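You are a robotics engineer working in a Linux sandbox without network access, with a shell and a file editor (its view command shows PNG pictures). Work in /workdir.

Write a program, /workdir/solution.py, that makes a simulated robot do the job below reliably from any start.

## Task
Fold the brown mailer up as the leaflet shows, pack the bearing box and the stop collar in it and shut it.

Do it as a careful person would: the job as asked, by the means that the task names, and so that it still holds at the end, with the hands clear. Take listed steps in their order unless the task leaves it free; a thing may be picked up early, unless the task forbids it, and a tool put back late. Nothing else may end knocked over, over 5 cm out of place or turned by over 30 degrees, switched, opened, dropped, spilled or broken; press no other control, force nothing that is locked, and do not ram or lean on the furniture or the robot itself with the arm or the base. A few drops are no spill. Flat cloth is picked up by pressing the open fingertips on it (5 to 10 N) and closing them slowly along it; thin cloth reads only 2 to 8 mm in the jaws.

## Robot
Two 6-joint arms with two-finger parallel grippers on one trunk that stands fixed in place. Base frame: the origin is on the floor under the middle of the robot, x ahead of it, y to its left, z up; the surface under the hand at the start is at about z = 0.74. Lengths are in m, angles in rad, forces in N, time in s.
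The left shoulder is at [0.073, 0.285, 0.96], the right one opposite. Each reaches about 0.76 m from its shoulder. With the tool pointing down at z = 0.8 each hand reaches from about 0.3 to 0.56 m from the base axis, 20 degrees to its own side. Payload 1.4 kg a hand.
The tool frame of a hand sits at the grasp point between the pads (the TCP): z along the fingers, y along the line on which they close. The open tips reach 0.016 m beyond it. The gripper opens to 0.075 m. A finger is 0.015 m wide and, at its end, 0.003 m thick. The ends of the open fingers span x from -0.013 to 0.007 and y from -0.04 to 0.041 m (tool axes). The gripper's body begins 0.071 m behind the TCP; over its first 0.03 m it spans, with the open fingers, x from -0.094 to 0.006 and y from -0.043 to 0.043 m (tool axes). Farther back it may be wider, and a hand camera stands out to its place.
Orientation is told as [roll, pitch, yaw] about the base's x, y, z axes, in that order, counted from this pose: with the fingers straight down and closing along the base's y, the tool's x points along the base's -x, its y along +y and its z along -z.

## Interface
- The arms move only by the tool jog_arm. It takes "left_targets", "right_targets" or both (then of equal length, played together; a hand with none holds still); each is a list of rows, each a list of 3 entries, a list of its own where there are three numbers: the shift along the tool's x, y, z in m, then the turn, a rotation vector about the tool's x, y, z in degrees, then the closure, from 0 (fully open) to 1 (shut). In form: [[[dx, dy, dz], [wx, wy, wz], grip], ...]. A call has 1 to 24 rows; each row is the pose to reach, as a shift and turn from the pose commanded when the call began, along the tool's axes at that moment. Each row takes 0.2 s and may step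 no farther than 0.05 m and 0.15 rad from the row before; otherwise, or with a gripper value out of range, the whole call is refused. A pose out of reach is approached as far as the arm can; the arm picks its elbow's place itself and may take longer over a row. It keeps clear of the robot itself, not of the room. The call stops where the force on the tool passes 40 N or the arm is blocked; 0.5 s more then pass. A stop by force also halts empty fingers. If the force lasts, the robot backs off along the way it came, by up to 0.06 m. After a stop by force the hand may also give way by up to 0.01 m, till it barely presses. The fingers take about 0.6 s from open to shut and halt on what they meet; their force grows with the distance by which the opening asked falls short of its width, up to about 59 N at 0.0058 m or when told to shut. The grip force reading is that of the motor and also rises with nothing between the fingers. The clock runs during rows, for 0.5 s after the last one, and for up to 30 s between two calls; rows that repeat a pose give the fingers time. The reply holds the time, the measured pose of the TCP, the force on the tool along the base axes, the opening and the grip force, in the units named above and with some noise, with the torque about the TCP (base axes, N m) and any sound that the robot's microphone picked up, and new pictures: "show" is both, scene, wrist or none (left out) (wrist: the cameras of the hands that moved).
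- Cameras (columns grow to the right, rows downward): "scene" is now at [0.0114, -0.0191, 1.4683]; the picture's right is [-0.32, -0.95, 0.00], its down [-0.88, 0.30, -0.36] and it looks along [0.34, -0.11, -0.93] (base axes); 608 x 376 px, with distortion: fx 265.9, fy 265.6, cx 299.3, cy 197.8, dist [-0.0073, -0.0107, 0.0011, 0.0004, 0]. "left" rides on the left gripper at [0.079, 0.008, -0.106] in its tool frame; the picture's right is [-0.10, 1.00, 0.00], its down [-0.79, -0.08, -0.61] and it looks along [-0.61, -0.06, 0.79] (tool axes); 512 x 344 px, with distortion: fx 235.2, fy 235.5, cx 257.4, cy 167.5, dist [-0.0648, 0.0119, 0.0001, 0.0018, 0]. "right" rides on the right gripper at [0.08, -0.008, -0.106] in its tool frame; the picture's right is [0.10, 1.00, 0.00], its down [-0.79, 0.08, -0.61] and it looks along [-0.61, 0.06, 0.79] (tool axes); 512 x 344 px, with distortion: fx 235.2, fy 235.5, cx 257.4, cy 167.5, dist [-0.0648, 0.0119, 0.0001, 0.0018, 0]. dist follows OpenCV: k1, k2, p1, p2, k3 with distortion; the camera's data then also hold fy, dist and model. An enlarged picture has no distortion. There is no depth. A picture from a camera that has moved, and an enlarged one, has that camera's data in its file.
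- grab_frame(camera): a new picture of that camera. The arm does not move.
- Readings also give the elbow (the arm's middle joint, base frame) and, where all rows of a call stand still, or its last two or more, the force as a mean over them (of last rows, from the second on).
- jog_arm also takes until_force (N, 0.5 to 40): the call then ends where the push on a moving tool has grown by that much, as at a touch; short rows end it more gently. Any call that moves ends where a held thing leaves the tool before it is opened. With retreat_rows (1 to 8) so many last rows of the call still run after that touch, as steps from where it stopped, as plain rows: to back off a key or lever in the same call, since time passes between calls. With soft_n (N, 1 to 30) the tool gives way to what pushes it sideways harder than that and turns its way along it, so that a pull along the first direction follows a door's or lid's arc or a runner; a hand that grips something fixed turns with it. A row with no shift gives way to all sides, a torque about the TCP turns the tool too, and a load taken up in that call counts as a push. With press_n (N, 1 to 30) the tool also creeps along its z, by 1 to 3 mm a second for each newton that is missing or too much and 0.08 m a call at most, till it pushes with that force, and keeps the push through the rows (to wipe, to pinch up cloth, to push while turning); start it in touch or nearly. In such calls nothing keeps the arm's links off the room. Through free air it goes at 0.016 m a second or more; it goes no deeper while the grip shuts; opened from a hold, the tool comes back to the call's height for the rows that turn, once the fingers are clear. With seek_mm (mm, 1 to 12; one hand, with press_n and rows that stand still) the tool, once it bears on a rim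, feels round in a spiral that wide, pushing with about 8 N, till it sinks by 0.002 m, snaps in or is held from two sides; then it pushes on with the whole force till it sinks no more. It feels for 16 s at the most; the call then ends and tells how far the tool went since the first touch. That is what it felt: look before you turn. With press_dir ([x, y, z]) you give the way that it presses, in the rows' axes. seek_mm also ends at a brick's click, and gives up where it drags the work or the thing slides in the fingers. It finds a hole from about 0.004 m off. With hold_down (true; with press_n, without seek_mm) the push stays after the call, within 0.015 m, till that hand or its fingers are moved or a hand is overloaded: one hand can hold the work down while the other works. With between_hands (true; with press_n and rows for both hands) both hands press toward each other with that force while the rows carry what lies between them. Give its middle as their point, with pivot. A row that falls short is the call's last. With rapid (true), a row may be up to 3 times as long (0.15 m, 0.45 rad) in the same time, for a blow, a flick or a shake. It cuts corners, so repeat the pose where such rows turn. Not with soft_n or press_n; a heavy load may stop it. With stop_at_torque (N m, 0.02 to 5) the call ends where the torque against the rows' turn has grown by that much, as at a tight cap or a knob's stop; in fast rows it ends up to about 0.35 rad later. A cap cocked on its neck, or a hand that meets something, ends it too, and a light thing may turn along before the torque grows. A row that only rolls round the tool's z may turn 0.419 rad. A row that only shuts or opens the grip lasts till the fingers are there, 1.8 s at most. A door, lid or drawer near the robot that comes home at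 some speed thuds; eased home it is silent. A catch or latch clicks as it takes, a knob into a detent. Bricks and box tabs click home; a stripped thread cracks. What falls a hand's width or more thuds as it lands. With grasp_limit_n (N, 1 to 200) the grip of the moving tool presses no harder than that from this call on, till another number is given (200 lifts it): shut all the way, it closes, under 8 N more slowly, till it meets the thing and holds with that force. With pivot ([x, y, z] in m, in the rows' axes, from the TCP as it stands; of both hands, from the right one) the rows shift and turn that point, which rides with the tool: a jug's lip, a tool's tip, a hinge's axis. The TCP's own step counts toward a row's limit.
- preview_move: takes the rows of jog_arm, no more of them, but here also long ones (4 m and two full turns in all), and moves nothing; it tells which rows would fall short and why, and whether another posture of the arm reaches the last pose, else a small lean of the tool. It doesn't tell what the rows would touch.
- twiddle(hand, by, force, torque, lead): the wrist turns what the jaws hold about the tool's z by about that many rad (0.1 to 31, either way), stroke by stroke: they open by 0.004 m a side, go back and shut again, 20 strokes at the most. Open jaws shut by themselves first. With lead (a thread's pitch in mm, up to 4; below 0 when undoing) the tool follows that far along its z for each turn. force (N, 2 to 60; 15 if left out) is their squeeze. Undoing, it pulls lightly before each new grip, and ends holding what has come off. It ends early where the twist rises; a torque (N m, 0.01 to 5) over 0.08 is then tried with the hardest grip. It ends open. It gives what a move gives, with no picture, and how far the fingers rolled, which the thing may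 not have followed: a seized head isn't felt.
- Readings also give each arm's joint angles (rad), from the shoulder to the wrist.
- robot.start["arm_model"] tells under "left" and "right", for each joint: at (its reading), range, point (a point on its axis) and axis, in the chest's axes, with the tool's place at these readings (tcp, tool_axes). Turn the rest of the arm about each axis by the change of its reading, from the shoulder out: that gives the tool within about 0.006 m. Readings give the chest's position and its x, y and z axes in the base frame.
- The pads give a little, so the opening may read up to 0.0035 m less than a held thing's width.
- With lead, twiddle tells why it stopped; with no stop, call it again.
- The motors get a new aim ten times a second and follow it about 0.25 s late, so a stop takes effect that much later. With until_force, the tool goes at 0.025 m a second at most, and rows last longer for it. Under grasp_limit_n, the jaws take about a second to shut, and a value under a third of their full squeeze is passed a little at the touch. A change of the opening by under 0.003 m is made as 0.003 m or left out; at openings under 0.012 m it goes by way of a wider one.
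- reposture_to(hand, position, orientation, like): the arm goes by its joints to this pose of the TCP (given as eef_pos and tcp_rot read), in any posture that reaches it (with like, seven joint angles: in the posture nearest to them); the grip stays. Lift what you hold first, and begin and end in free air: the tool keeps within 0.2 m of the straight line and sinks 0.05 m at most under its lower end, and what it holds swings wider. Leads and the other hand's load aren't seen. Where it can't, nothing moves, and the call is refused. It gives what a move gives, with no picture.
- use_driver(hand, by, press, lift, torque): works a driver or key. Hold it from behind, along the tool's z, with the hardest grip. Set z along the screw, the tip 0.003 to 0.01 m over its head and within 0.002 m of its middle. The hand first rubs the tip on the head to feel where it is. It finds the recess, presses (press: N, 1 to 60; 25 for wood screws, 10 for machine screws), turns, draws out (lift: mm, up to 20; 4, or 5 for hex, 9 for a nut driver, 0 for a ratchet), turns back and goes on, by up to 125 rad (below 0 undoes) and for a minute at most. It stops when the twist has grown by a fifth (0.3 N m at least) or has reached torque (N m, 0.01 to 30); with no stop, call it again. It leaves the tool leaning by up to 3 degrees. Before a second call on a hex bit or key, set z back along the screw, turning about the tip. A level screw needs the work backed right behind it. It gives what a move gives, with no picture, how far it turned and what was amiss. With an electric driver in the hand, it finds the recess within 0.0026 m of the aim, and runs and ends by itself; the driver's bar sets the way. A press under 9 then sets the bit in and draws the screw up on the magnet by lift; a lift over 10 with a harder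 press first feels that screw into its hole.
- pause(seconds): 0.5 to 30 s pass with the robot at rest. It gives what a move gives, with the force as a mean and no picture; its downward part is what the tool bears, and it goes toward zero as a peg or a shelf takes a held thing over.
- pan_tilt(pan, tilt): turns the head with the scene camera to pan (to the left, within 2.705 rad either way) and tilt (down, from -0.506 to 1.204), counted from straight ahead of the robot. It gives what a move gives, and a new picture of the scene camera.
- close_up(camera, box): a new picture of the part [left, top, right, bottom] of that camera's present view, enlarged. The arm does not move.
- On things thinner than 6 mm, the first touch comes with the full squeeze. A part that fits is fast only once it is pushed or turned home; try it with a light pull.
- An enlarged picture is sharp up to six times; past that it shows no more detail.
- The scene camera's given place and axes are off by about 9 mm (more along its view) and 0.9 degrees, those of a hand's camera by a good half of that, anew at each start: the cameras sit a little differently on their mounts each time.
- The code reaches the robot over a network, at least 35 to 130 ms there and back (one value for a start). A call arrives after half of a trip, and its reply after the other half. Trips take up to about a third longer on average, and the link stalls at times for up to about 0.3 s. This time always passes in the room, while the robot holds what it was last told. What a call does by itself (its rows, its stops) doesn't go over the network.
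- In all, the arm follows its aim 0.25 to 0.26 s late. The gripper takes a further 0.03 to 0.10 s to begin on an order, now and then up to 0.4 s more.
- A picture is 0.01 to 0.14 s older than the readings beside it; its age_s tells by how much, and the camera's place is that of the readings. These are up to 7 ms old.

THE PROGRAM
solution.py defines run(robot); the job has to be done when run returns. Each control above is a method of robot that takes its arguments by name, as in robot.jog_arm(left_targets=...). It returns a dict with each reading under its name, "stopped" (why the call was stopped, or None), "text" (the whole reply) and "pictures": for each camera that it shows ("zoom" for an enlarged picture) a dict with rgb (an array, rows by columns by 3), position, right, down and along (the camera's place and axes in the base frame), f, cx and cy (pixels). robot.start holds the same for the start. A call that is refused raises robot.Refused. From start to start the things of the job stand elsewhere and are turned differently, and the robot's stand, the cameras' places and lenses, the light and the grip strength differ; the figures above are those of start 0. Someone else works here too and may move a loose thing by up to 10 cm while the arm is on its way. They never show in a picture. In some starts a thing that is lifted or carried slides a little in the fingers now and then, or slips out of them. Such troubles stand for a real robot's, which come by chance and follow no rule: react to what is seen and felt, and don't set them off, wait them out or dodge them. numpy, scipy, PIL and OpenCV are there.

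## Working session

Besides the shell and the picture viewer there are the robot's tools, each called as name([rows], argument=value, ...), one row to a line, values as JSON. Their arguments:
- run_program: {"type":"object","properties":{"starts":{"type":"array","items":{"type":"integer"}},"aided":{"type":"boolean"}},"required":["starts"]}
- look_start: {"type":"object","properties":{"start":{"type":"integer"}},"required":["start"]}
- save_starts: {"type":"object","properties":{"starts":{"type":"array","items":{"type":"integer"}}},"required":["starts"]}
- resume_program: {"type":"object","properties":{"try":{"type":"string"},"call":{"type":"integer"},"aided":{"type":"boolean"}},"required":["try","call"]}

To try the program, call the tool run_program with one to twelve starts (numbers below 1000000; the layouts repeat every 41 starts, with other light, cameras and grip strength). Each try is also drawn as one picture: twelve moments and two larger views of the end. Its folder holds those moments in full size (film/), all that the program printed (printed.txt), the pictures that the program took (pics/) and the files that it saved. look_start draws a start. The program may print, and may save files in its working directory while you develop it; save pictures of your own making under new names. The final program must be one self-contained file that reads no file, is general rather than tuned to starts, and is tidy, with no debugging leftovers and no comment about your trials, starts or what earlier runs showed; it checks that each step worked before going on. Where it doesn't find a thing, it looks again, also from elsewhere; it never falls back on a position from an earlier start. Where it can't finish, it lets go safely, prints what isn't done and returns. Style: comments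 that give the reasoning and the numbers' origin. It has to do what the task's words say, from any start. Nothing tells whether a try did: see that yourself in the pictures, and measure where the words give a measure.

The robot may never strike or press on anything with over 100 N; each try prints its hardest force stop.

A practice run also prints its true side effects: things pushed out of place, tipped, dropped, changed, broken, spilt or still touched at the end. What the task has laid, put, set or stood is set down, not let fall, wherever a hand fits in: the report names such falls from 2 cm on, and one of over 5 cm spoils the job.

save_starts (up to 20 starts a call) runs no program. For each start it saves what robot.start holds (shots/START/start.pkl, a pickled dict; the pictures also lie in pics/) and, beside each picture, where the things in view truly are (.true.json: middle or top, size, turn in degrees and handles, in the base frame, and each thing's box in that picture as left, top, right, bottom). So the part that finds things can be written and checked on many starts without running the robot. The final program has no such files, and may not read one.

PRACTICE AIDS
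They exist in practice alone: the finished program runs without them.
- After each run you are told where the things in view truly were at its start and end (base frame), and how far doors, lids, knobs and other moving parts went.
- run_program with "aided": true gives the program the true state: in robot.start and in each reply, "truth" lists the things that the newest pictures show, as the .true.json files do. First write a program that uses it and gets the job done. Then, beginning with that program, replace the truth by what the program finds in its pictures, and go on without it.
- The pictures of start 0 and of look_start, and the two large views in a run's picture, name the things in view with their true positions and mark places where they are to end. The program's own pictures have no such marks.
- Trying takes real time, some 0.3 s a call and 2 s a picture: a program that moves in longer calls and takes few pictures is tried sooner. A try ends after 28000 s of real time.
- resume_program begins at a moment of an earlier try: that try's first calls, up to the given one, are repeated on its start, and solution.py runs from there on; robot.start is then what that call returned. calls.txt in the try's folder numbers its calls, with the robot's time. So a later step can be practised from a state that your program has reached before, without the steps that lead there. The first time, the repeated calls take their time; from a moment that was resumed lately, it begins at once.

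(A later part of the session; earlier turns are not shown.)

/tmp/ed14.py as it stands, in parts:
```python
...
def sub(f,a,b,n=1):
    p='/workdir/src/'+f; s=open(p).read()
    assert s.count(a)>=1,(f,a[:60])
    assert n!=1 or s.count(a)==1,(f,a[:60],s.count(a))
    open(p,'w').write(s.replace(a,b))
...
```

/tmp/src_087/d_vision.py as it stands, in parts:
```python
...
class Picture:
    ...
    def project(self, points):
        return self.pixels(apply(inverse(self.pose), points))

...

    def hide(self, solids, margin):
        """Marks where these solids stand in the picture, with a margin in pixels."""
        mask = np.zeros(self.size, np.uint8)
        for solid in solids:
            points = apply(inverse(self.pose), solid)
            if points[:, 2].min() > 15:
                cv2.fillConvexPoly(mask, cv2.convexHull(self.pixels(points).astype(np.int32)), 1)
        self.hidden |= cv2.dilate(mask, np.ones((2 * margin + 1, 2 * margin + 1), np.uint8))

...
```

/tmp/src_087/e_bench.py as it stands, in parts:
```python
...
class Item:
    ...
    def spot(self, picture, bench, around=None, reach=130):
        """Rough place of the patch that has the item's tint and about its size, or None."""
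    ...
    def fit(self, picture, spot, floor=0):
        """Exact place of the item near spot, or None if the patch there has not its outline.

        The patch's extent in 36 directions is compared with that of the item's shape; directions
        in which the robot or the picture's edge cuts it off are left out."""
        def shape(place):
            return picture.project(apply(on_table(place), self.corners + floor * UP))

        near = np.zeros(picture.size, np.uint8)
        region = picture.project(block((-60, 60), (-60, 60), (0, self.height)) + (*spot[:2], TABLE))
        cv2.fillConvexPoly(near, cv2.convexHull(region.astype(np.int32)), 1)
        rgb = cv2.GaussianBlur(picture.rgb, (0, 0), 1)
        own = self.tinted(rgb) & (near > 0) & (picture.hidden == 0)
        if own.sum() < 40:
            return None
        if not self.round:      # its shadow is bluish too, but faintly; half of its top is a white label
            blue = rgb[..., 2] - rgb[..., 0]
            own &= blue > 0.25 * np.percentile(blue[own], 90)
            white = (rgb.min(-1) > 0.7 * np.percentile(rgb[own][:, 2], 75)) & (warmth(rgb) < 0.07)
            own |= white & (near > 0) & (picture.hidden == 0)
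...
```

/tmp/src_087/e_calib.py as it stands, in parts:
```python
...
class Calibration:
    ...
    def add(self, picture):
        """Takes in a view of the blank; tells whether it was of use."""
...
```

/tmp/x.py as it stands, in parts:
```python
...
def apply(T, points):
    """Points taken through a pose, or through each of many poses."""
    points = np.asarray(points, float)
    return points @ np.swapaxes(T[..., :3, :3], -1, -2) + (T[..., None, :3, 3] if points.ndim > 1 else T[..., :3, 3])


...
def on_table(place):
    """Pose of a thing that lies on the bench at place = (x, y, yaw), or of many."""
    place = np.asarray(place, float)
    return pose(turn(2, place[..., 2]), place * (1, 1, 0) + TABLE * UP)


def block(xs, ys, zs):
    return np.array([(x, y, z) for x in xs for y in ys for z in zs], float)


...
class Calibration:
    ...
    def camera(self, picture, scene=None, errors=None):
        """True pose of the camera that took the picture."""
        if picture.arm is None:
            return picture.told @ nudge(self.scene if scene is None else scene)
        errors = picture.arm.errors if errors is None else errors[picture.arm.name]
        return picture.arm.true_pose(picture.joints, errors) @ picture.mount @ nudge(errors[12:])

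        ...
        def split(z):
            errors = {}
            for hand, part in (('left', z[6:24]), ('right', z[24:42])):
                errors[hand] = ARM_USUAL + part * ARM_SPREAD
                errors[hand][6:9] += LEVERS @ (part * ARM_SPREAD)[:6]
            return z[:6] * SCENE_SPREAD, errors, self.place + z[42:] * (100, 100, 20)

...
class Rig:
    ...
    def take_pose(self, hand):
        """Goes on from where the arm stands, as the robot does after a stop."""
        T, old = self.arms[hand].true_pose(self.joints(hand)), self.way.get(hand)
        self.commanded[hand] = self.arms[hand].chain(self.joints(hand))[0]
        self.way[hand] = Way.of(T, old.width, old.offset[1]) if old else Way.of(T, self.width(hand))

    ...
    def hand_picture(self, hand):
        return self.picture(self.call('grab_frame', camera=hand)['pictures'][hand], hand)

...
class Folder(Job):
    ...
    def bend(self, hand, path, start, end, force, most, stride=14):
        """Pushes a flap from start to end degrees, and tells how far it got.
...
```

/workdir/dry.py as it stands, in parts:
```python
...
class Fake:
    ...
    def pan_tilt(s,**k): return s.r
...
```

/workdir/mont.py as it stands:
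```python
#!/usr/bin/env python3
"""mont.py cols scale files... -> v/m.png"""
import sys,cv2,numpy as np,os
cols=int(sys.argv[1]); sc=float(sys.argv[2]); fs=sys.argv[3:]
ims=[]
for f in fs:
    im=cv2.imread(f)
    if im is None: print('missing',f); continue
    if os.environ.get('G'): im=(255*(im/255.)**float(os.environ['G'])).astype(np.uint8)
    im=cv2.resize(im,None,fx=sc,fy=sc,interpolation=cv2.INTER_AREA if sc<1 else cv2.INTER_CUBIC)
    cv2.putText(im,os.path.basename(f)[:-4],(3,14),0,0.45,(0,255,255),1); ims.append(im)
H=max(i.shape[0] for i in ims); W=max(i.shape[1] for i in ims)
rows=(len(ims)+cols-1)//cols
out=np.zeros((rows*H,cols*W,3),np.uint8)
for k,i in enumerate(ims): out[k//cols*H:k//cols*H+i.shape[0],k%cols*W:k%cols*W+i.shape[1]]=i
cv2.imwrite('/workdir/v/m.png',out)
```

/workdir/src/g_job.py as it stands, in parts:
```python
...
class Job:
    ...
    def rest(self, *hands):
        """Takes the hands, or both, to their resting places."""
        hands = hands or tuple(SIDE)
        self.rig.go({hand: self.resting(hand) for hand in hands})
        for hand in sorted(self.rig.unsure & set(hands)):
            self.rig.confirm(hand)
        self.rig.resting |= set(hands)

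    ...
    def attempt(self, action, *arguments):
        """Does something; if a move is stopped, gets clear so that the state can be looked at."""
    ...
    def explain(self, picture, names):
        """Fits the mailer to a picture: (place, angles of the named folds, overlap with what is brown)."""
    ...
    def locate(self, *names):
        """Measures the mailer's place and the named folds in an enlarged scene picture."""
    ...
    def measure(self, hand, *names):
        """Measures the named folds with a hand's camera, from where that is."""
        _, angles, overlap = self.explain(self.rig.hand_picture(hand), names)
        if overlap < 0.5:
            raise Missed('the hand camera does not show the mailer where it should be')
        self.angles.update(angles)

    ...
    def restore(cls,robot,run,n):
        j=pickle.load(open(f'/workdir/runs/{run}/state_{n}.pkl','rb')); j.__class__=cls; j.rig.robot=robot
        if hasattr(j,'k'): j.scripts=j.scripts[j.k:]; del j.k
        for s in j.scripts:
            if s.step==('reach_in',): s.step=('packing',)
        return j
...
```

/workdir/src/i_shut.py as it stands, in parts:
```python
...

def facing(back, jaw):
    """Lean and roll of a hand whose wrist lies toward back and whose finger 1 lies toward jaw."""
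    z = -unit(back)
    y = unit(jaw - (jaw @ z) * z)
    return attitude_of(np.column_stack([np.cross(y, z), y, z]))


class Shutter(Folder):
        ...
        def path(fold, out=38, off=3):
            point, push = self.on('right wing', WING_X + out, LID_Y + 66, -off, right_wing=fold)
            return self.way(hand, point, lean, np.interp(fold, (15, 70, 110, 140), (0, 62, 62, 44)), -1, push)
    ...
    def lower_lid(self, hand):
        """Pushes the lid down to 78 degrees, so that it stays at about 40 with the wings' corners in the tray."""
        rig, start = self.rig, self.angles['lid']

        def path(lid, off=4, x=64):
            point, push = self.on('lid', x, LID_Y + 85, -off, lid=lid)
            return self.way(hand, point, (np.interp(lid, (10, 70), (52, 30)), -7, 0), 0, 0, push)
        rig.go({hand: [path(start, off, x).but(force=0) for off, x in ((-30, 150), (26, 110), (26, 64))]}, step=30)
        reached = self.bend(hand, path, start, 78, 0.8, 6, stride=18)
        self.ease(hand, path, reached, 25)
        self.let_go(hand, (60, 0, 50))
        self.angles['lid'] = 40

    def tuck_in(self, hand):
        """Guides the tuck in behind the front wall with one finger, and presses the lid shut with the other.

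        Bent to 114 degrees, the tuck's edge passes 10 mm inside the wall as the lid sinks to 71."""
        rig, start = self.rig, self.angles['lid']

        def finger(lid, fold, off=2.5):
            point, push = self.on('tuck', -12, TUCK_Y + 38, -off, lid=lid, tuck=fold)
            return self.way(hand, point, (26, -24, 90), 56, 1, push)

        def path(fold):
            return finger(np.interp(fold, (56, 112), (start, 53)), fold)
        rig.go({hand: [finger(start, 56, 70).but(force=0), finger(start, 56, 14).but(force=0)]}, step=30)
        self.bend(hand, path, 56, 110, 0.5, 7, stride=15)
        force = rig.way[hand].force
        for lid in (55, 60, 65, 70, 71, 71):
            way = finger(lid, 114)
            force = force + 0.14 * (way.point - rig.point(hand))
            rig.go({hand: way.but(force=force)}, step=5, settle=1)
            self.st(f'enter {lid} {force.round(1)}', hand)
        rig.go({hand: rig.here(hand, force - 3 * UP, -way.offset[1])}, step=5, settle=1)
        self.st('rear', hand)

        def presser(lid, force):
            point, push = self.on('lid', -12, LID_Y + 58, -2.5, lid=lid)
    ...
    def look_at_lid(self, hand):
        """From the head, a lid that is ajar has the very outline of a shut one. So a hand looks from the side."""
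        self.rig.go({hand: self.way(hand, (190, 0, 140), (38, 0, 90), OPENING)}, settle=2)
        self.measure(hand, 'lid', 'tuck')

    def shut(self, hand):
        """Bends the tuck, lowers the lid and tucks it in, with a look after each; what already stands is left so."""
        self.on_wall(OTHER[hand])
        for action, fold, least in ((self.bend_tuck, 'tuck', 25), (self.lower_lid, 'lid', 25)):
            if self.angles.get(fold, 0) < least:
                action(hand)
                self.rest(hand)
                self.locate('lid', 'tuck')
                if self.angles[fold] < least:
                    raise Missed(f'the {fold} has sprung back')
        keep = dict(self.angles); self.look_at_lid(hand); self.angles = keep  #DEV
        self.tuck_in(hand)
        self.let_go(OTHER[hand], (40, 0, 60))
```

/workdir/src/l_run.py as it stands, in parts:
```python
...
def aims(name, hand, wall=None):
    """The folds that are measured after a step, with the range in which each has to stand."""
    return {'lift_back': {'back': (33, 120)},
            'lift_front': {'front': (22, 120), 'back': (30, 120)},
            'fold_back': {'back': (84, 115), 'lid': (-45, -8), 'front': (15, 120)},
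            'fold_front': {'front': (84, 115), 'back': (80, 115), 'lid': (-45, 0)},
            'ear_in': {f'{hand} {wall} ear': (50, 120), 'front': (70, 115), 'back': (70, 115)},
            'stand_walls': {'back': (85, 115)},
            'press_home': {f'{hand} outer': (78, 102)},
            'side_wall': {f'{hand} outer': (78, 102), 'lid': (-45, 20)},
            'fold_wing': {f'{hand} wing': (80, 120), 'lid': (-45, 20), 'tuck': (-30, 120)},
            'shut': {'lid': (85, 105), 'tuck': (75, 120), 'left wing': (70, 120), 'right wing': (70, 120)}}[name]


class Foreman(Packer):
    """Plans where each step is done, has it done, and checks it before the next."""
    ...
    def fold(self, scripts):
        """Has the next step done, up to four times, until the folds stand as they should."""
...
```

```bash
cd /workdir; cat > lt <<'E'
#!/bin/bash
# lt RUN_startK pattern [n] : log from the last line matching pattern on
tr -s ' ' < /workdir/runs/$1/log.txt | sed 's/\[ /[/g; s/ \]/]/g; s/\. / /g; s/\.\]/]/g' | sed -E "s/ (${DROP:-[LR](BE|FE|IW|OW|WT)})=-?[0-9]+//g" | awk -v p="$2" '$0~p&&!f{f=1} f' | head -${3:-60} | cut -c1-${W:-190}
E
chmod +x lt; ./lt 091_start45 'before shut' 70
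```

```text
SAVED 494 before shut 929s
CAP 498 left 1.02 [-0.7 6.2 4.3 5.3 -11.9 2.3]
498 935s on wall l [-84.3 -19.4 66.3] e[4 1 -0] F[-0.6 0.1 21.4] w0.0 | BW=90 FW=89 LLW=94 lid=-25 M[374, -11, 741] -89.0
501 945s gripped r [32.3 99 185.8] e[-3 -1 2] F[0.2 -0.1 1.2] w2.2 | BW=89 FW=89 LLW=94 lid=-22 RLW=91 TF=39 M[375, -11, 741] -89.0
502 947s bent r [35.7 89 170.9] e[1 4 4] F[2.8 -0.5 1.3] w2.2 | BW=89 FW=89 LLW=94 lid=-26 RLW=91 TF=106 M[375, -11, 741] -89.0
locate None ('lid', 'tuck') [373.9 -12.7 -89.6 -21 48.4] moved [0.8 -0 0.2] 163 0.91 iou 0.922 | BW=90 FW=90 LLW=94 lid=-24 TF=53 M[375, -11, 741] -89.0
510 961s bend -5 f0.8 r [64.8 69.1 143.3] e[1 2 -6] F[0.1 2.4 -1.1] w0.0 | FW=90 LLW=94 lid=-1 RLW=91 TF=53 M[375, -11, 741] -89.0
511 962s bend 11 f1.1 r [65 47.5 144.5] e[1 4 -4] F[0.1 1.6 -0.2] w0.0 | FW=90 LLW=94 lid=12 RLW=91 TF=53 M[375, -11, 741] -89.0
512 964s bend 28 f1.5 r [64.1 23.9 138.1] e[0 3 -3] F[-0.6 1.7 -0.5] w0.0 | FW=90 LLW=94 lid=30 RLW=91 TF=53 M[375, -11, 741] -89.0
513 965s bend 41 f1.6 r [62.7 9 127.9] e[-1 9 0] F[0.2 2.2 1.4] w0.0 | LLW=94 lid=43 RLW=91 TF=53 M[375, -11, 741] -89.0
514 966s bend 61 f2.5 r [64 -14.8 110.4] e[0 -2 -3] F[-0.4 1.1 1.1] w0.0 | LLW=94 lid=61 RLW=91 TF=53 M[375, -11, 741] -89.0
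515 967s bend 77 f2.0 r [62.3 -23.3 88.5] e[-2 1 2] F[-0.5 0.2 1.7] w0.0 | LLW=94 lid=76 RLW=91 M[375, -11, 741] -89.0
locate None ('lid', 'tuck') [371.1 -12.9 -89.6 41.1 48.4] moved [-2.8 -0.2 -0] 77 0.51 iou 0.929 | BW=91 FW=90 LLW=94 lid=39 RLW=91 TF=53 M[375, -11, 741] -89.0
locate right ('lid', 'tuck') [372.2 -10.1 -88.6 39.8 55.7] moved [1.1 2.7 1] 174 0.94 iou 0.688 | BW=91 FW=90 LLW=94 lid=39 RLW=91 TF=53 M[375, -11, 741] -89.0
523 981s bend 68 f0.5 r [-13.6 -53.9 134.6] e[-2 -1 4] F[-0.2 -0.3 0.8] w55.0 | BW=91 FW=90 LLW=94 lid=42 RLW=91 TF=67 M[375, -11, 741] -89.0
524 982s bend 80 f1.0 r [-14.7 -55 121.5] e[-3 -3 2] F[-1.6 -0.7 2.3] w55.0 | BW=91 FW=90 LLW=94 lid=47 RLW=91 TF=75 M[375, -11, 741] -89.0
525 983s bend 94 f1.5 r [-12.8 -53.1 108] e[-1 -4 -0] F[-0.7 -2.8 0.8] w55.0 | BW=90 FW=90 LLW=94 lid=49 RLW=91 TF=87 M[375, -11, 741] -89.0
526 984s bend 105 f1.9 r [-13.5 -44.6 100.6] e[-1 -1 3] F[-0.9 -1.1 1.5] w55.0 | BW=90 FW=90 LLW=94 lid=51 RLW=91 TF=99 M[375, -11, 741] -89.0
527 985s bend 110 f2.2 r [-12 -43.1 96.9] e[0 -3 1] F[0.6 -2.3 2.3] w55.0 | BW=90 FW=90 LLW=94 lid=52 RLW=91 TF=103 M[375, -11, 741] -89.0
528 986s enter 55 [2.4 0 -1.2] r [-11.6 -42.1 93.9] e[0 -1 2] F[1.4 -2.6 1.5] w55.0 | BW=90 FW=90 LLW=94 lid=54 RLW=91 TF=105 M[375, -11, 741] -89.0
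529 988s enter 60 [2.2 0.1 -2.6] r [-11.3 -44.9 83.2] e[1 -1 -0] F[0.3 -1.8 1.2] w55.3 | BW=90 FW=90 LLW=94 lid=59 RLW=91 TF=104 M[375, -11, 741] -89.0
530 990s enter 65 [2.2 0.2 -3.8] r [-12.2 -46.6 75.9] e[-0 -2 1] F[0.2 -2.7 3] w55.3 | BW=90 FW=90 LLW=94 lid=65 RLW=91 TF=103 M[375, -11, 741] -89.0
531 991s enter 70 [2.4 0.1 -5.3] r [-12.9 -45.8 67.5] e[-1 -0 2] F[-0.1 -2.1 5.8] w55.0 | BW=89 FW=90 LLW=94 lid=73 RLW=91 TF=101 M[375, -11, 741] -89.0
532 992s enter 71 [2.4 0 -5.8] r [-12.6 -47 66.6] e[-1 -2 3] F[0.6 -4.4 7.3] w55.0 | BW=89 FW=90 LLW=94 lid=73 RLW=91 TF=101 M[375, -11, 741] -89.0
533 993s enter 71 [2.7 -0.1 -6.1] r [-12.5 -46.5 66.8] e[-1 -1 3] F[0.8 -3.6 7.2] w55.0 | BW=89 FW=90 LLW=94 lid=73 RLW=91 TF=101 M[375, -11, 741] -89.0
534 996s rear r [-10.3 5.7 89.8] e[-2 1 1] F[-0.5 -2.5 8.9] w55.0 | BW=89 FW=89 LLW=94 lid=74 RLW=91 TF=100 M[375, -11, 741] -89.0
535 997s lid 78 clicks 2 r [0.5 -11.8 66] e[12 -13 -14] F[0.9 0.4 1.2] w75.0 | FW=89 LLW=94 lid=91 RLW=91 TF=88 M[375, -11, 741] -89.0
NEAR 536 {'hands': 12}
536 999s lid 91 clicks 2 r [-2.1 -9.5 66] e[10 -9 -1] F[0.4 -0.8 10.9] w75.0 | FW=89 LLW=94 lid=91 RLW=91 TF=88 M[375, -11, 741] -89.0
NEAR 537 {'hands': 12}
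537 1000s lid 91 clicks 2 r [-3.6 -9.8 66.8] e[8 -9 -0] F[1.1 0.5 17.8] w75.0 | FW=89 LLW=94 lid=91 RLW=91 TF=88 M[375, -11, 741] -89.0
NEAR 538 {'hands': 13}
locate None ('lid', 'tuck', 'left wing', 'right wing') [373 -13 -89.6 91.9 90 93.2 91] moved [1.9 -0.1 -0] 74 0.5 iou 0.983 | LLW=94 RLW=91 M[375, -11, 741] -89.0
locate right ('lid', 'tuck') [371.8 -9.3 -88.6 86.6 92.4] moved [-1.2 3.7 1] 241 0.92 iou 0.663 | BW=91 FW=89 lid=91 RLW=91 TF=88 M[375, -11, 741] -89.0
DONE ('shut', 'right') {'lid': 87, 'tuck': 92, 'left wing': 93, 'right wing': 91} | LLW=94 RLW=91 M[375, -11, 741] -89.0
FINISHED
```

```bash
cd /workdir; cat > /tmp/tuck.py <<'E'
import sys,re,glob,numpy as np
for f in sorted(sum((glob.glob(f'/workdir/runs/{r}_start*/log.txt') for r in sys.argv[1:]),[])):
    rows=[]
    L=open(f).read().split('\n')
    for i,l in enumerate(L):
        if ' enter 55 ' in l:
            out=[]
            for l in L[i-1:i+7]:
                a=re.search(r'lid=(-?\d+)',l); b=re.search(r'TF=(-?\d+)',l); w=re.search(r'BW=(\d+)',l); p=re.search(r'[lr] \[([^\]]*)\]',l)
                if not(a and b and p): out.append('-'); continue
                lid,t,bw=float(a[1]),float(b[1]),float(w[1]) if w else 90
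                A=np.radians(bw-90); hy,hz=56.5-63*np.sin(A),1.5+63*np.cos(A)
                A+=np.radians(lid); hy-=110*np.sin(A); hz+=110*np.cos(A); A+=np.radians(t); ey,ez=hy-57*np.sin(A),hz+57*np.cos(A)
                y,z=map(float,p[1].split()[1:])
                along=(y-hy)*-np.sin(A)+(z-hz)*np.cos(A); off=(y-hy)*-np.cos(A)-(z-hz)*np.sin(A)
                out.append(f'{lid:.0f}/{t:.0f} c{ey+53.5:.0f} h{ez-64.5:.0f}'+(f' a{along:.0f} o{-off:.0f}' if len(out)==1 else ''))
            print(f.split('/')[-2],' | '.join(out[1:6]))
E
python /tmp/tuck.py 085 087 088 091
```

```text
085_start0 54/105 c1 h11 a35 o-4 | 61/99 c-6 h-0 | 61/100 c-5 h-1 | 62/100 c-4 h-1 | -
085_start0 76/99 c-2 h-30 a-6 o-8 | 85/94 c-1 h-47 | 90/90 c-0 h-57 | 92/88 c0 h-63 | 92/88 c0 h-63
085_start10 52/114 c10 h12 a38 o1 | 60/109 c4 h-1 | 65/108 c3 h-10 | 72/109 c6 h-23 | 74/107 c6 h-25
085_start11 55/109 c4 h8 a34 o-0 | 63/108 c3 h-6 | 67/109 c5 h-14 | 71/111 c8 h-21 | 73/110 c8 h-25
085_start13 55/112 c8 h9 a36 o2 | 62/112 c8 h-3 | 65/109 c5 h-8 | 68/115 c12 h-14 | 69/115 c12 h-16
085_start2 55/111 c6 h8 a34 o1 | 62/111 c6 h-5 | 68/109 c5 h-16 | 72/109 c6 h-23 | 72/116 c13 h-22
085_start3 51/112 c8 h15 a41 o-1 | 58/109 c4 h3 | 64/107 c2 h-8 | 73/103 c1 h-25 | 74/104 c2 h-27
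085_start7 54/114 c9 h9 a36 o1 | 60/113 c8 h-2 | 67/109 c5 h-14 | 69/111 c7 h-18 | 70/111 c8 h-19
085_start9 54/110 c5 h10 a35 o-1 | 62/108 c3 h-4 | 66/106 c2 h-12 | 71/106 c3 h-21 | 74/106 c4 h-27
087_start12 54/111 c6 h10 a34 o-1 | 61/109 c4 h-3 | 65/109 c4 h-10 | 77/103 c3 h-32 | 78/102 c2 h-34
087_start15 57/115 c11 h5 a32 o2 | 64/113 c9 h-7 | 66/111 c7 h-10 | 71/117 c15 h-19 | 72/117 c15 h-21
087_start16 53/112 c7 h11 a37 o1 | 60/111 c6 h-1 | 64/112 c7 h-9 | 68/115 c11 h-16 | 70/115 c12 h-19
087_start17 53/112 c7 h11 a37 o1 | 60/111 c6 h-1 | 66/110 c6 h-12 | 70/109 c6 h-18 | 72/108 c6 h-21
087_start18 56/112 c8 h8 a34 o2 | 62/113 c9 h-3 | 65/111 c7 h-9 | 70/116 c13 h-17 | 70/116 c13 h-17
087_start19 54/115 c11 h10 a38 o2 | 61/115 c11 h-2 | 67/111 c8 h-12 | 70/113 c10 h-18 | 71/113 c11 h-19
087_start44 54/108 c3 h10 a36 o-0 | 61/109 c4 h-3 | 66/108 c4 h-12 | 70/109 c6 h-19 | 71/109 c6 h-21
087_start46 54/110 c5 h10 a37 o0 | 60/111 c6 h-1 | 65/110 c5 h-10 | 70/112 c9 h-19 | 70/112 c9 h-19
088_start8 55/103 c-1 h10 a33 o-3 | 62/104 c-1 h-4 | 66/106 c2 h-12 | 74/101 c-1 h-26 | 74/101 c-0 h-25
091_start45 54/105 c1 h11 a36 o-4 | 59/104 c-1 h2 | 65/103 c-2 h-9 | 73/101 c-0 h-23 | 73/101 c-0 h-23
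```

```bash
cd /workdir; ls runs/091_start45/pics | grep right.png | tail -2; python mont.py 2 1.6 $(ls runs/091_start45/pics/*right.png | tail -2)
```

```text
572_right.png
595_right.png
```

View /workdir/v/m.png

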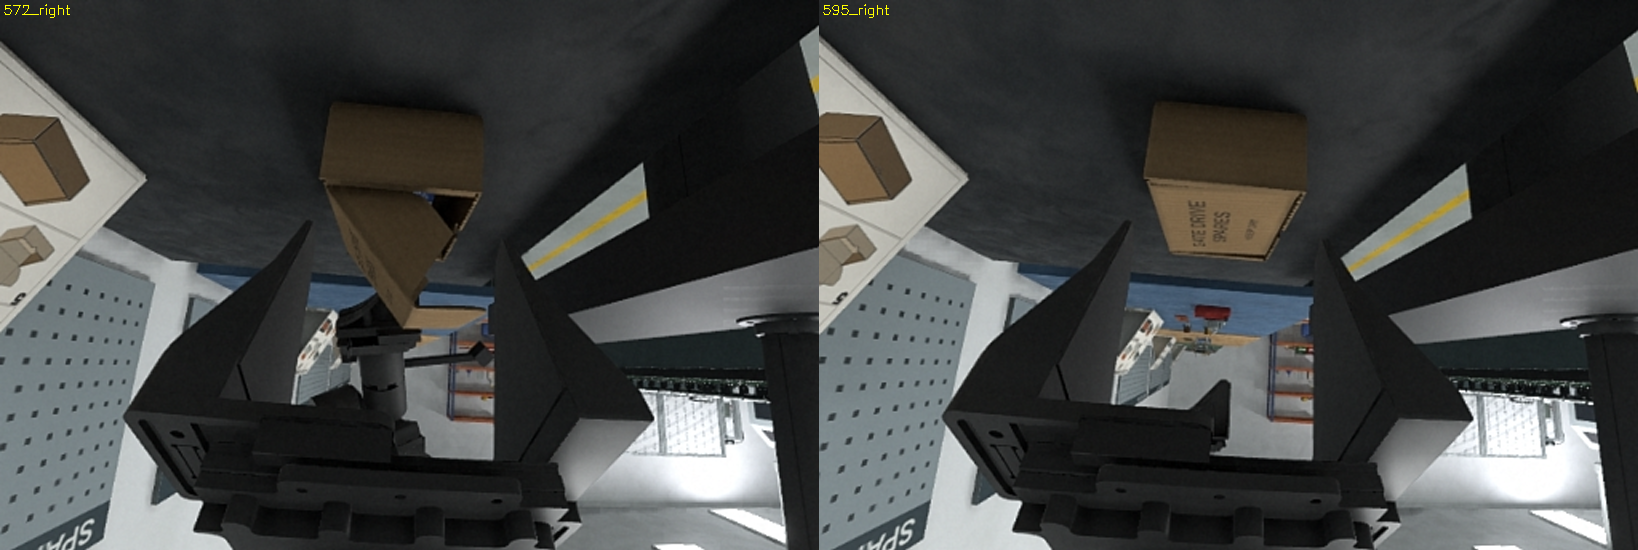

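```bash
cd /workdir; python - <<'E'
exec(open('/tmp/ed14.py').read())
sub('d_vision.py',"    def hide(self, solids, margin):",'''    def region(self, points):
        """Mask of the part of the picture that these points span."""
        return cv2.fillConvexPoly(np.zeros(self.size, np.uint8), cv2.convexHull(self.project(points).astype(np.int32)), 1)

    def hide(self, solids, margin):''')
sub('e_bench.py','''        near = np.zeros(picture.size, np.uint8)
        region = picture.project(block((-60, 60), (-60, 60), (0, self.height)) + (*spot[:2], TABLE))
        cv2.fillConvexPoly(near, cv2.convexHull(region.astype(np.int32)), 1)
''','''        near = picture.region(block((-60, 60), (-60, 60), (0, self.height)) + (*spot[:2], TABLE))
''')
sub('g_job.py','''        """Measures the named folds with a hand's camera, from where that is."""
        _, angles, overlap = self.explain(self.rig.hand_picture(hand), names)
''','''        """Measures the named folds with a hand's camera. It sees brown things in the room too, which are left out."""
        picture = self.rig.hand_picture(hand)
        picture.hidden |= 1 - picture.region(apply(on_table(self.place), block((-105, 105), (-80, 70), (0, 170))))
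        _, angles, overlap = self.explain(picture, names)
''')
f='i_shut.py'
sub(f,"        keep = dict(self.angles); self.look_at_lid(hand); self.angles = keep  #DEV\n","")
sub(f,"(190, 0, 140), (38, 0, 90)","(180, 0, 165), (34, 0, 90)")
sub(f,"        Bent to 114 degrees, the tuck's edge passes 10 mm inside the wall as the lid sinks to 71.",
"""        The tuck's edge clears the wall by a mm for each degree that it is bent beyond 104, and it
        lags the finger by some 4 degrees. Much more would take away the spring that holds the lid shut.""")
sub(f,"        rig, start = self.rig, self.angles['lid']\n\n        def finger(","        rig, start, bent = self.rig, self.angles['lid'], BENT + 3 * self.tries\n\n        def finger(")
sub(f,"self.bend(hand, path, 56, 110, 0.5, 7, stride=15)","self.bend(hand, path, 56, bent - 4, 0.5, 7, stride=15)")
sub(f,"way = finger(lid, 114)","way = finger(lid, bent)")
sub(f,"def facing(back, jaw):","BENT=118\ndef facing(back, jaw):")
sub('l_run.py',"'shut': {'lid': (85, 105), 'tuck': (75, 120),","'shut': {'lid': (80, 105), 'tuck': (70, 120),")
E
cat > solution.py <<'E'
import sys; sys.path.insert(0,'/workdir/src')
from l_run import *
def run(robot):
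    j=Foreman.restore(robot,'091_start45',494); rig=j.rig; rig.reply=robot.start
    try:
        for h in SIDE: rig.take_pose(h); rig.unsure.add(h)
        j.rest(); j.angles.update(lid=90,tuck=90); j.locate('lid','tuck'); j.attempt(j.look_at_lid,'right'); log(j.angles['lid'],j.angles['tuck'])
        j.fold(j.scripts); log('FINISHED')
    except Exception:
        import traceback; log(traceback.format_exc()[-700:])
    robot.pan_tilt(pan=2.5,tilt=-0.5)
E
```

```text
(no output)
```

resume_program(try="090_start45", call=539, aided=true)

```text
start 45: the program ran to its end; ended at 1104 s after 64 calls; force stops 1, the hardest at 40 N; side effects: none; picture: runs/092_start45/film.png
truly, at the start (base frame, m): brown mailer middle [0.382, -0.137, 0.741], turned 38.0 degrees; bearing box middle [0.399, 0.26, 0.749], turned 148.0 degrees; brown mailer inside top [0.38, -0.134, 0.743], turned 38.0 degrees; stop collar middle [0.259, -0.421, 0.748], turned -137.0 degrees; brown mailer lid middle [0.276, 0.001, 0.741], turned to -0.0 degrees (shut 90.0, open 0.0); brown mailer tuck flap middle [0.225, 0.067, 0.741], turned to -0.0 degrees (shut 90.0, open 0.0); brown mailer right lid wing middle [0.359, 0.066, 0.741], turned to 0.0 degrees (shut 90.0, open 0.0); brown mailer back wall middle [0.328, -0.067, 0.741], turned to -0.0 degrees (shut 90.0, open 0.0); brown mailer left lid wing middle [0.192, -0.063, 0.741], turned to 0.0 degrees (shut 90.0, open 0.0); brown mailer right back ear middle [0.42, 0.002, 0.741], turned to 0.0 degrees (shut 90.0, open 0.0); brown mailer left back ear middle [0.238, -0.138, 0.741], turned to 0.0 degrees (shut 90.0, open 0.0); brown mailer left front ear middle [0.344, -0.276, 0.741], turned to -0.0 degrees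 (shut 90.0, open 0.0); brown mailer right outer wall middle [0.481, -0.06, 0.741], turned to -0.0 degrees (shut 90.0, open 0.0); brown mailer left wall top middle [0.256, -0.234, 0.741], turned to 0.0 degrees (shut 90.0, open 0.0); brown mailer left inner wall middle [0.229, -0.255, 0.741], turned to 0.0 degrees (shut 90.0, open 0.0); brown mailer left outer wall middle [0.284, -0.213, 0.741], turned to -0.0 degrees (shut 90.0, open 0.0)
truly, at the end (base frame, m): brown mailer middle [0.394, -0.011, 0.741], turned -87.0 degrees; bearing box middle [0.385, 0.008, 0.752], turned -178.0 degrees; brown mailer inside top [0.398, -0.011, 0.743], turned -87.0 degrees; brown mailer left wall top middle [0.39, 0.079, 0.804], turned to 93.1 degrees (shut 90.0, open 0.0); brown mailer right wall top middle [0.398, -0.101, 0.805], turned to 87.3 degrees (shut 90.0, open 0.0); brown mailer left outer wall middle [0.389, 0.082, 0.773], turned to 89.6 degrees (shut 90.0, open 0.0); brown mailer left front ear middle [0.358, 0.077, 0.772], turned to 89.5 degrees (shut 90.0, open 0.0); brown mailer right front ear middle [0.366, -0.103, 0.772], turned to 89.5 degrees (shut 90.0, open 0.0); brown mailer right outer wall middle [0.398, -0.105, 0.773], turned to 89.6 degrees (shut 90.0, open 0.0); brown mailer left inner wall middle [0.39, 0.075, 0.773], turned to 86.3 degrees (shut 90.0, open 0.0); brown mailer left lid wing middle [0.391, 0.069, 0.779], turned to 93.4 degrees (shut 90.0, open 0.0); brown mailer right inner wall middle [0.398, -0.098, 0.774], turned to 92.0 degrees (shut 90.0, open 0.0); brown mailer right lid wing middle [0.399, -0.093, 0.779], turned to 90.3 degrees (shut 90.0, open 0.0); brown mailer left back ear middle [0.421, 0.08, 0.771], turned to 89.5 degrees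 (shut 90.0, open 0.0); brown mailer right back ear middle [0.429, -0.1, 0.771], turned to 89.5 degrees (shut 90.0, open 0.0); brown mailer lid middle [0.394, -0.011, 0.802], turned to 91.5 degrees (shut 90.0, open 0.0)
truly, parts that move: brown mailer lid turns from 90 (shut) to 0 (open) degrees: -0 at the start, -64.8 to 91.5 on the way, 91.5 at the end; brown mailer tuck flap turns from 90 (shut) to 0 (open) degrees: -0 at the start, -11.1 to 110 on the way, 88.1 at the end; brown mailer right lid wing turns from 90 (shut) to 0 (open) degrees: 0 at the start, 0 to 169.8 on the way, 90.3 at the end; brown mailer back wall turns from 90 (shut) to 0 (open) degrees: -0 at the start, -0.1 to 162.3 on the way, 90.8 at the end; brown mailer left lid wing turns from 90 (shut) to 0 (open) degrees: 0 at the start, 0 to 172 on the way, 93.4 at the end; brown mailer right back ear turns from 90 (shut) to 0 (open) degrees: 0 at the start, -78.3 to 161.9 on the way, 89.5 at the end; brown mailer left back ear turns from 90 (shut) to 0 (open) degrees: 0 at the start, -78 to 171 on the way, 89.5 at the end; brown mailer left front ear turns from 90 (shut) to 0 (open) degrees: -0 at the start, -75.2 to 164.6 on the way, 89.5 at the end
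shut has not worked: lid at 108 degrees, tuck at 90 degrees, left wing at 93 degrees, right wing at 91 degrees
shut was broken off: stopped in row 15 (right hand): the force on the tool passed its limit at 40 N (the readings are from after the stop); the commanded pose is now the measured one
shut has not worked: lid at -24 degrees, tuck at 92 degrees, left wing at 85 degrees, right wing at 95 degrees
```

```bash
cd /workdir; DROP='[LR](BE|FE|IW|OW|WT|LW)' W=150 ./lt 092_start45 . 50; python /tmp/tuck.py 092; ./res 091_start45 494; sed -i 's/^def run(robot):/import i_shut; i_shut.BENT=134\ndef run(robot):/; s/    robot.pan_tilt/    robot.pause(seconds=20); robot.pan_tilt/' solution.py
```

```text
locate None ('lid', 'tuck') [370.7 -12.7 -89.8 91.8 90] moved [-2.4 -0 0.1] 67 0.46 iou 0.983 | M[373, -11, 741] -89.0
locate right ('lid', 'tuck') [370 -9.1 -89 96.2 90] moved [-0.7 3.6 0.8] 127 0.61 iou 0.803 | BW=91 FW=91 lid=52 TF=49 M[373, -11, 741] -89.0
locate right ('lid', 'tuck') [369.8 -9.2 -88.7 53.6 89.5] moved [-0.9 3.4 1.1] 162 0.74 iou 0.884 | BW=91 FW=91 lid=52 TF=49 M[373, -11, 741] -89.0
locate right ('lid', 'tuck') [369.8 -9.2 -88.8 53.8 49.9] moved [-0.9 3.5 1] 169 0.82 iou 0.944 | BW=91 FW=91 lid=52 TF=49 M[373, -11, 741] -89.0
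53.77725912997179 49.889783465795915
room ('shut', 'right') 45
SAVED 501 before shut 1005s
CAP 505 left 1.0 [-0.7 6.1 4.3 5.3 -11.7 2.2]
505 1012s on wall l [-85.6 -20.6 66.1] e[4 -1 0] F[-1.9 0.5 23.4] w0.0 | BW=91 FW=91 lid=52 TF=49 M[373, -11, 741] -89.0
507 1017s bend 67 f0.5 r [-12 -64.8 113.9] e[0 -2 2] F[-0.4 -0.6 1.6] w56.5 | BW=91 FW=91 lid=54 TF=64 M[373, -11, 741] -89.0
508 1018s bend 76 f0.9 r [-10.7 -63.3 107.5] e[1 -5 1] F[0.2 -1.9 1.4] w56.5 | BW=91 FW=91 lid=55 TF=71 M[373, -11, 741] -89.0
509 1019s bend 85 f1.5 r [-11.5 -59.3 102.9] e[1 -5 0] F[-0.2 -1.8 1.2] w56.5 | BW=91 FW=91 lid=55 TF=79 M[373, -11, 741] -89.0
510 1020s bend 95 f2.1 r [-10.1 -54.4 97.5] e[2 -5 -2] F[0.7 -2.8 1.1] w56.8 | FW=91 lid=55 TF=89 M[373, -11, 741] -89.0
511 1021s bend 105 f2.6 r [-10.1 -46.9 95.8] e[2 -4 -1] F[0.2 -2.7 0.7] w56.8 | BW=90 FW=91 lid=55 TF=99 M[373, -11, 741] -89.0
512 1022s bend 115 f3.1 r [-8.8 -40.1 94.6] e[3 -2 -0] F[0.9 -3.5 0.5] w56.8 | BW=89 FW=91 lid=54 TF=108 M[373, -11, 741] -89.0
513 1023s enter 55 [3.2 0.5 -0.9] r [-10.4 -38.2 92.4] e[2 1 1] F[0.2 -3 2.2] w56.8 | BW=89 FW=91 lid=56 TF=110 M[373, -11, 741] -89.0
514 1024s enter 60 [2.9 0.7 -2.2] r [-10.5 -40.5 81.9] e[1 0 -1] F[0.2 -1.6 1.3] w56.8 | BW=89 FW=91 lid=62 TF=110 M[373, -11, 741] -89.0
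515 1027s enter 65 [2.6 0.9 -3.3] r [-10 -43.8 71.5] e[2 -2 -3] F[0.3 -1 0.3] w56.5 | BW=89 FW=91 lid=68 TF=107 M[373, -11, 741] -89.0
516 1029s enter 70 [2.8 1.2 -4.1] r [-11.2 -44.6 64.5] e[1 -2 -1] F[0.1 -3.3 2.7] w56.0 | BW=89 FW=91 lid=74 TF=107 M[373, -11, 741] -89.0
517 1030s enter 71 [3.1 1.3 -4.1] r [-9.6 -44 62.5] e[2 -1 -2] F[1.8 -2.9 3.3] w56.0 | BW=89 FW=91 lid=76 TF=107 M[373, -11, 741] -89.0
518 1031s enter 71 [3.2 1.6 -3.9] r [-9.9 -44.6 62.5] e[2 -2 -2] F[2.2 -4.3 3.9] w56.0 | BW=89 FW=91 lid=76 TF=107 M[373, -11, 741] -89.0
519 1033s rear r [-7.7 8.4 85.7] e[-3 2 1] F[0.7 -1.8 5.9] w56.0 | BW=89 FW=91 lid=77 TF=106 M[373, -11, 741] -89.0
520 1035s lid 78 clicks 2 r [-1.3 -14.1 66.2] e[11 -16 -14] F[0.5 -0 1.8] w75.0 | FW=89 lid=91 TF=88 M[372, -11, 741] -89.0
NEAR 521 {'hands': 13}
521 1036s lid 91 clicks 2 r [-3.7 -12.3 65.9] e[8 -12 -1] F[-0.4 -1.4 11] w74.7 | FW=89 lid=91 TF=88 M[372, -11, 741] -89.0
NEAR 522 {'hands': 13}
522 1038s lid 91 clicks 2 r [-5.4 -10.7 67.1] e[7 -10 0] F[-0.2 0.2 18.8] w75.0 | FW=89 lid=91 TF=88 M[372, -11, 741] -89.0
NEAR 523 {'hands': 14}
locate None ('lid', 'tuck', 'left wing', 'right wing') [370.6 -13 -89.9 95.7 90 93.2 91] moved [-0.1 -0.3 -0.1] 85 0.67 iou 0.981 | M[372, -11, 741] -
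locate right ('lid', 'tuck') [370.5 -9.8 -89.5 108.5 90] moved [-0.1 3.2 0.4] 185 0.86 iou 0.951 | BW=91 FW=89 lid=91 TF=88 M[372, -11, 741] -89.0
NOT DONE ('shut', 'right') {'lid': 108, 'tuck': 90, 'left wing': 93, 'right wing': 91} | M[372, -11, 741] -89.0
room ('shut', 'right') 46
SAVED 529 before shut 1052s
CAP 533 left 1.0 [-0.7 6.1 4.3 5.3 -11.7 2.2]
533 1059s on wall l [-85.1 -20 66.7] e[4 -0 1] F[1 1.1 23.5] w0.0 | BW=91 FW=89 lid=91 TF=88 M[372, -11, 741] -89.0
NEAR 534 {'body right': 11}
STOP 534 stopped in row 15 (right hand): the force on the tool passed its limit at 40 N (the readings are from after the stop); the commanded pose is 
MISSED shut stopped in row 15 (right hand): the force on the tool passed its limit at 40 N (the readings are from after the stop); the commanded pose 
locate None ('lid', 'tuck', 'left wing', 'right wing') [359.3 -14.5 -87.9 108 90 93.2 91] moved [-11.2 -1.5 2] 34 0.23 iou 0.638 | M[394, -11, 741] -8
locate None ('lid', 'tuck', 'left wing', 'right wing') [359.3 -14.5 -87.9 107.7 90 93.2 91] moved [-11.2 -1.5 2] 34 0.24 iou 0.638 | M[394, -11, 741] 
locate None ('lid', 'tuck', 'left wing', 'right wing') [349.5 -14.8 -87.8 16 90 85.4 95.3] moved [-21.1 -1.8 2.1] 53 0.4 iou 0.751 | M[394, -11, 741] 
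locate right ('lid', 'tuck') [348.3 -11.3 -88.5 14.7 91.9] moved [-1.2 3.5 -0.7] 64 0.26 iou 0.446 | BW=91 FW=90 lid=92 TF=88 M[394, -11, 741] -87.0
locate right ('lid', 'tuck') [350.9 -11.3 -87.8 -24.3 91.9] moved [1.4 3.5 0] 40 0.21 iou 0.533 | BW=91 FW=90 lid=92 TF=88 M[394, -11, 741] -87.0
NOT DONE ('shut', 'right') {'lid': -24, 'tuck': 92, 'left wing': 85, 'right wing': 95} | M[394, -11, 741] -87.0
make room 18 [350 -15 -92] 33
547 1090s front wall r [30.2 -56.5 43.7] e[0 0 2] F[-0.2 0.2 -0] w0.5 | FW=90 lid=92 TF=88 M[394, -11, 741] -87.0
548 1091s dragged r [33.8 -54.1 43.8] e[4 2 2] F[1 -0.3 -0.2] w0.5 | FW=90 lid=92 TF=88 M[394, -11, 741] -87.0
locate None () [349.7 -14.7 -87.8] moved [-0.3 0.3 4.2] 36 0.18 iou 0.544 | M[394, -11, 741] -87.0
searched [358 -31 -48]
locate None () [359.1 -25.8 -52.4] moved [1.1 5.2 -4.4] 23 0.09 iou 0.534 | lid=92 M[394, -11, 741] -87.0
092_start45 56/110 c6 h8 a35 o-4 | 62/110 c6 h-3 | 68/107 c4 h-14 | 74/107 c6 h-25 | 76/107 c7 h-29
```

resume_program(try="091_start45", call=494, aided=true)

```text
start 45: the program ran to its end; ended at 1037 s after 51 calls; force stops 0; side effects: none; picture: runs/093_start45/film.png
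truly, at the start (base frame, m): brown mailer middle [0.382, -0.137, 0.741], turned 38.0 degrees; bearing box middle [0.399, 0.26, 0.749], turned 148.0 degrees; brown mailer inside top [0.38, -0.134, 0.743], turned 38.0 degrees; stop collar middle [0.259, -0.421, 0.748], turned -137.0 degrees; brown mailer lid middle [0.276, 0.001, 0.741], turned to -0.0 degrees (shut 90.0, open 0.0); brown mailer tuck flap middle [0.225, 0.067, 0.741], turned to -0.0 degrees (shut 90.0, open 0.0); brown mailer right lid wing middle [0.359, 0.066, 0.741], turned to 0.0 degrees (shut 90.0, open 0.0); brown mailer back wall middle [0.328, -0.067, 0.741], turned to -0.0 degrees (shut 90.0, open 0.0); brown mailer left lid wing middle [0.192, -0.063, 0.741], turned to 0.0 degrees (shut 90.0, open 0.0); brown mailer right back ear middle [0.42, 0.002, 0.741], turned to 0.0 degrees (shut 90.0, open 0.0); brown mailer left back ear middle [0.238, -0.138, 0.741], turned to 0.0 degrees (shut 90.0, open 0.0); brown mailer left front ear middle [0.344, -0.276, 0.741], turned to -0.0 degrees (shut 90.0, open 0.0); brown mailer right outer wall middle [0.481, -0.06, 0.741], turned to -0.0 degrees (shut 90.0, open 0.0); brown mailer left wall top middle [0.256, -0.234, 0.741], turned to 0.0 degrees (shut 90.0, open 0.0); brown mailer left inner wall middle [0.229, -0.255, 0.741], turned to 0.0 degrees (shut 90.0, open 0.0); brown mailer left outer wall middle [0.284, -0.213, 0.741], turned to -0.0 degrees (shut 90.0, open 0.0)
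truly, at the end (base frame, m): brown mailer middle [0.375, -0.011, 0.741], turned -89.0 degrees; bearing box middle [0.367, 0.009, 0.752], turned -179.0 degrees; brown mailer inside top [0.379, -0.011, 0.743], turned -89.0 degrees; brown mailer right wall top middle [0.376, -0.101, 0.805], turned to 87.5 degrees (shut 90.0, open 0.0); brown mailer left wall top middle [0.374, 0.079, 0.804], turned to 93.0 degrees (shut 90.0, open 0.0); brown mailer right outer wall middle [0.376, -0.105, 0.773], turned to 89.6 degrees (shut 90.0, open 0.0); brown mailer left outer wall middle [0.373, 0.082, 0.773], turned to 89.6 degrees (shut 90.0, open 0.0); brown mailer right front ear middle [0.344, -0.102, 0.772], turned to 89.5 degrees (shut 90.0, open 0.0); brown mailer left front ear middle [0.342, 0.078, 0.772], turned to 89.5 degrees (shut 90.0, open 0.0); brown mailer right inner wall middle [0.376, -0.098, 0.774], turned to 91.9 degrees (shut 90.0, open 0.0); brown mailer right lid wing middle [0.377, -0.093, 0.779], turned to 90.6 degrees (shut 90.0, open 0.0); brown mailer left inner wall middle [0.374, 0.075, 0.773], turned to 86.3 degrees (shut 90.0, open 0.0); brown mailer left lid wing middle [0.375, 0.069, 0.779], turned to 93.5 degrees (shut 90.0, open 0.0); brown mailer left back ear middle [0.404, 0.079, 0.771], turned to 89.5 degrees (shut 90.0, open 0.0); brown mailer right back ear middle [0.407, -0.101, 0.771], turned to 89.5 degrees (shut 90.0, open 0.0); brown mailer lid middle [0.375, -0.011, 0.802], turned to 91.2 degrees (shut 90.0, open 0.0)
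truly, parts that move: brown mailer lid turns from 90 (shut) to 0 (open) degrees: -0 at the start, -64.3 to 91.2 on the way, 91.2 at the end; brown mailer tuck flap turns from 90 (shut) to 0 (open) degrees: -0 at the start, -10.7 to 121.3 on the way, 88.4 at the end; brown mailer right lid wing turns from 90 (shut) to 0 (open) degrees: 0 at the start, 0 to 170.5 on the way, 90.6 at the end; brown mailer back wall turns from 90 (shut) to 0 (open) degrees: -0 at the start, -0.1 to 162.4 on the way, 91.2 at the end; brown mailer left lid wing turns from 90 (shut) to 0 (open) degrees: 0 at the start, -9 to 171.7 on the way, 93.5 at the end; brown mailer right back ear turns from 90 (shut) to 0 (open) degrees: 0 at the start, -78.4 to 164.1 on the way, 89.5 at the end; brown mailer left back ear turns from 90 (shut) to 0 (open) degrees: 0 at the start, -78.3 to 168.9 on the way, 89.5 at the end; brown mailer left front ear turns from 90 (shut) to 0 (open) degrees: -0 at the start, -76.3 to 165.9 on the way, 89.5 at the end
```

```bash
cd /workdir; DROP='[LR](BE|FE|IW|OW|WT|LW)' W=150 ./lt 093_start45 'enter 55' 20; python /tmp/tuck.py 093
```

```text
527 985s enter 55 [2.7 0.1 -0.5] r [-11.2 -28.5 94.5] e[1 -0 4] F[0.3 -3.8 1.5] w56.0 | BW=89 FW=90 lid=52 TF=121 M[375, -11, 741] -89.0
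528 987s enter 60 [2.4 0.2 -2.1] r [-11.3 -30.9 83.2] e[1 -1 -0] F[0.1 -2.4 0.9] w56.0 | BW=89 FW=90 lid=59 TF=121 M[375, -11, 741] -89.0
529 988s enter 65 [2.3 0.3 -3.1] r [-12.4 -32.7 74.8] e[-0 -1 -1] F[-1.1 -1 2.2] w56.0 | BW=89 FW=90 lid=64 TF=118 M[375, -11, 741] -89.0
530 990s enter 70 [2.4 0.2 -4.1] r [-11.5 -35.8 68.3] e[0 -4 0] F[0.2 -4.3 3.5] w56.3 | BW=89 FW=90 lid=67 TF=118 M[375, -11, 741] -89.0
531 991s enter 71 [2.9 0.3 -4.4] r [-11.8 -33 67.7] e[0 -1 1] F[-0.4 -2.3 2.6] w56.3 | BW=89 FW=90 lid=68 TF=119 M[375, -11, 741] -89.0
532 992s enter 71 [3 0.3 -4.6] r [-11.3 -32.2 67.9] e[1 0 2] F[1.5 -2 4] w56.3 | BW=89 FW=90 lid=68 TF=119 M[375, -11, 741] -89.0
533 994s rear r [-7.8 15.5 84.5] e[-1 -4 -5] F[-0.1 -3.5 4.7] w56.5 | BW=90 FW=90 lid=73 TF=117 M[375, -11, 741] -89.0
534 996s lid 78 clicks 2 r [-6.2 -2.6 69.9] e[6 -4 -10] F[-0.1 0.4 2] w75.0 | FW=89 lid=88 TF=91 M[375, -11, 741] -89.0
NEAR 535 {'hands': 12}
535 997s lid 91 clicks 2 r [-8.5 -0.5 67.2] e[3 -0 0] F[-0.5 0.7 9.4] w74.7 | FW=89 lid=91 TF=88 M[375, -11, 741] -89.0
NEAR 536 {'hands': 12}
536 999s lid 91 clicks 2 r [-8.5 -0.7 67.3] e[4 -0 0] F[0 1.4 15] w75.0 | FW=89 lid=91 TF=88 M[375, -11, 741] -89.0
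NEAR 537 {'hands': 12}
locate None ('lid', 'tuck', 'left wing', 'right wing') [373 -13 -89.6 91 90 93.2 91] moved [2 -0.1 -0] 77 0.51 iou 0.982 | M[375, -11, 741] -89.0
locate right ('lid', 'tuck') [372.5 -9.6 -88.8 92.5 89.8] moved [-0.5 3.4 0.8] 184 0.88 iou 0.95 | BW=91 FW=89 lid=91 TF=88 M[375, -11, 741] -89.0
DONE ('shut', 'right') {'lid': 93, 'tuck': 90, 'left wing': 93, 'right wing': 91} | M[375, -11, 741] -89.0
FINISHED
093_start45 52/121 c18 h13 a39 o-5 | 59/121 c17 h1 | 64/118 c14 h-7 | 67/118 c15 h-12 | 68/119 c16 h-14
```

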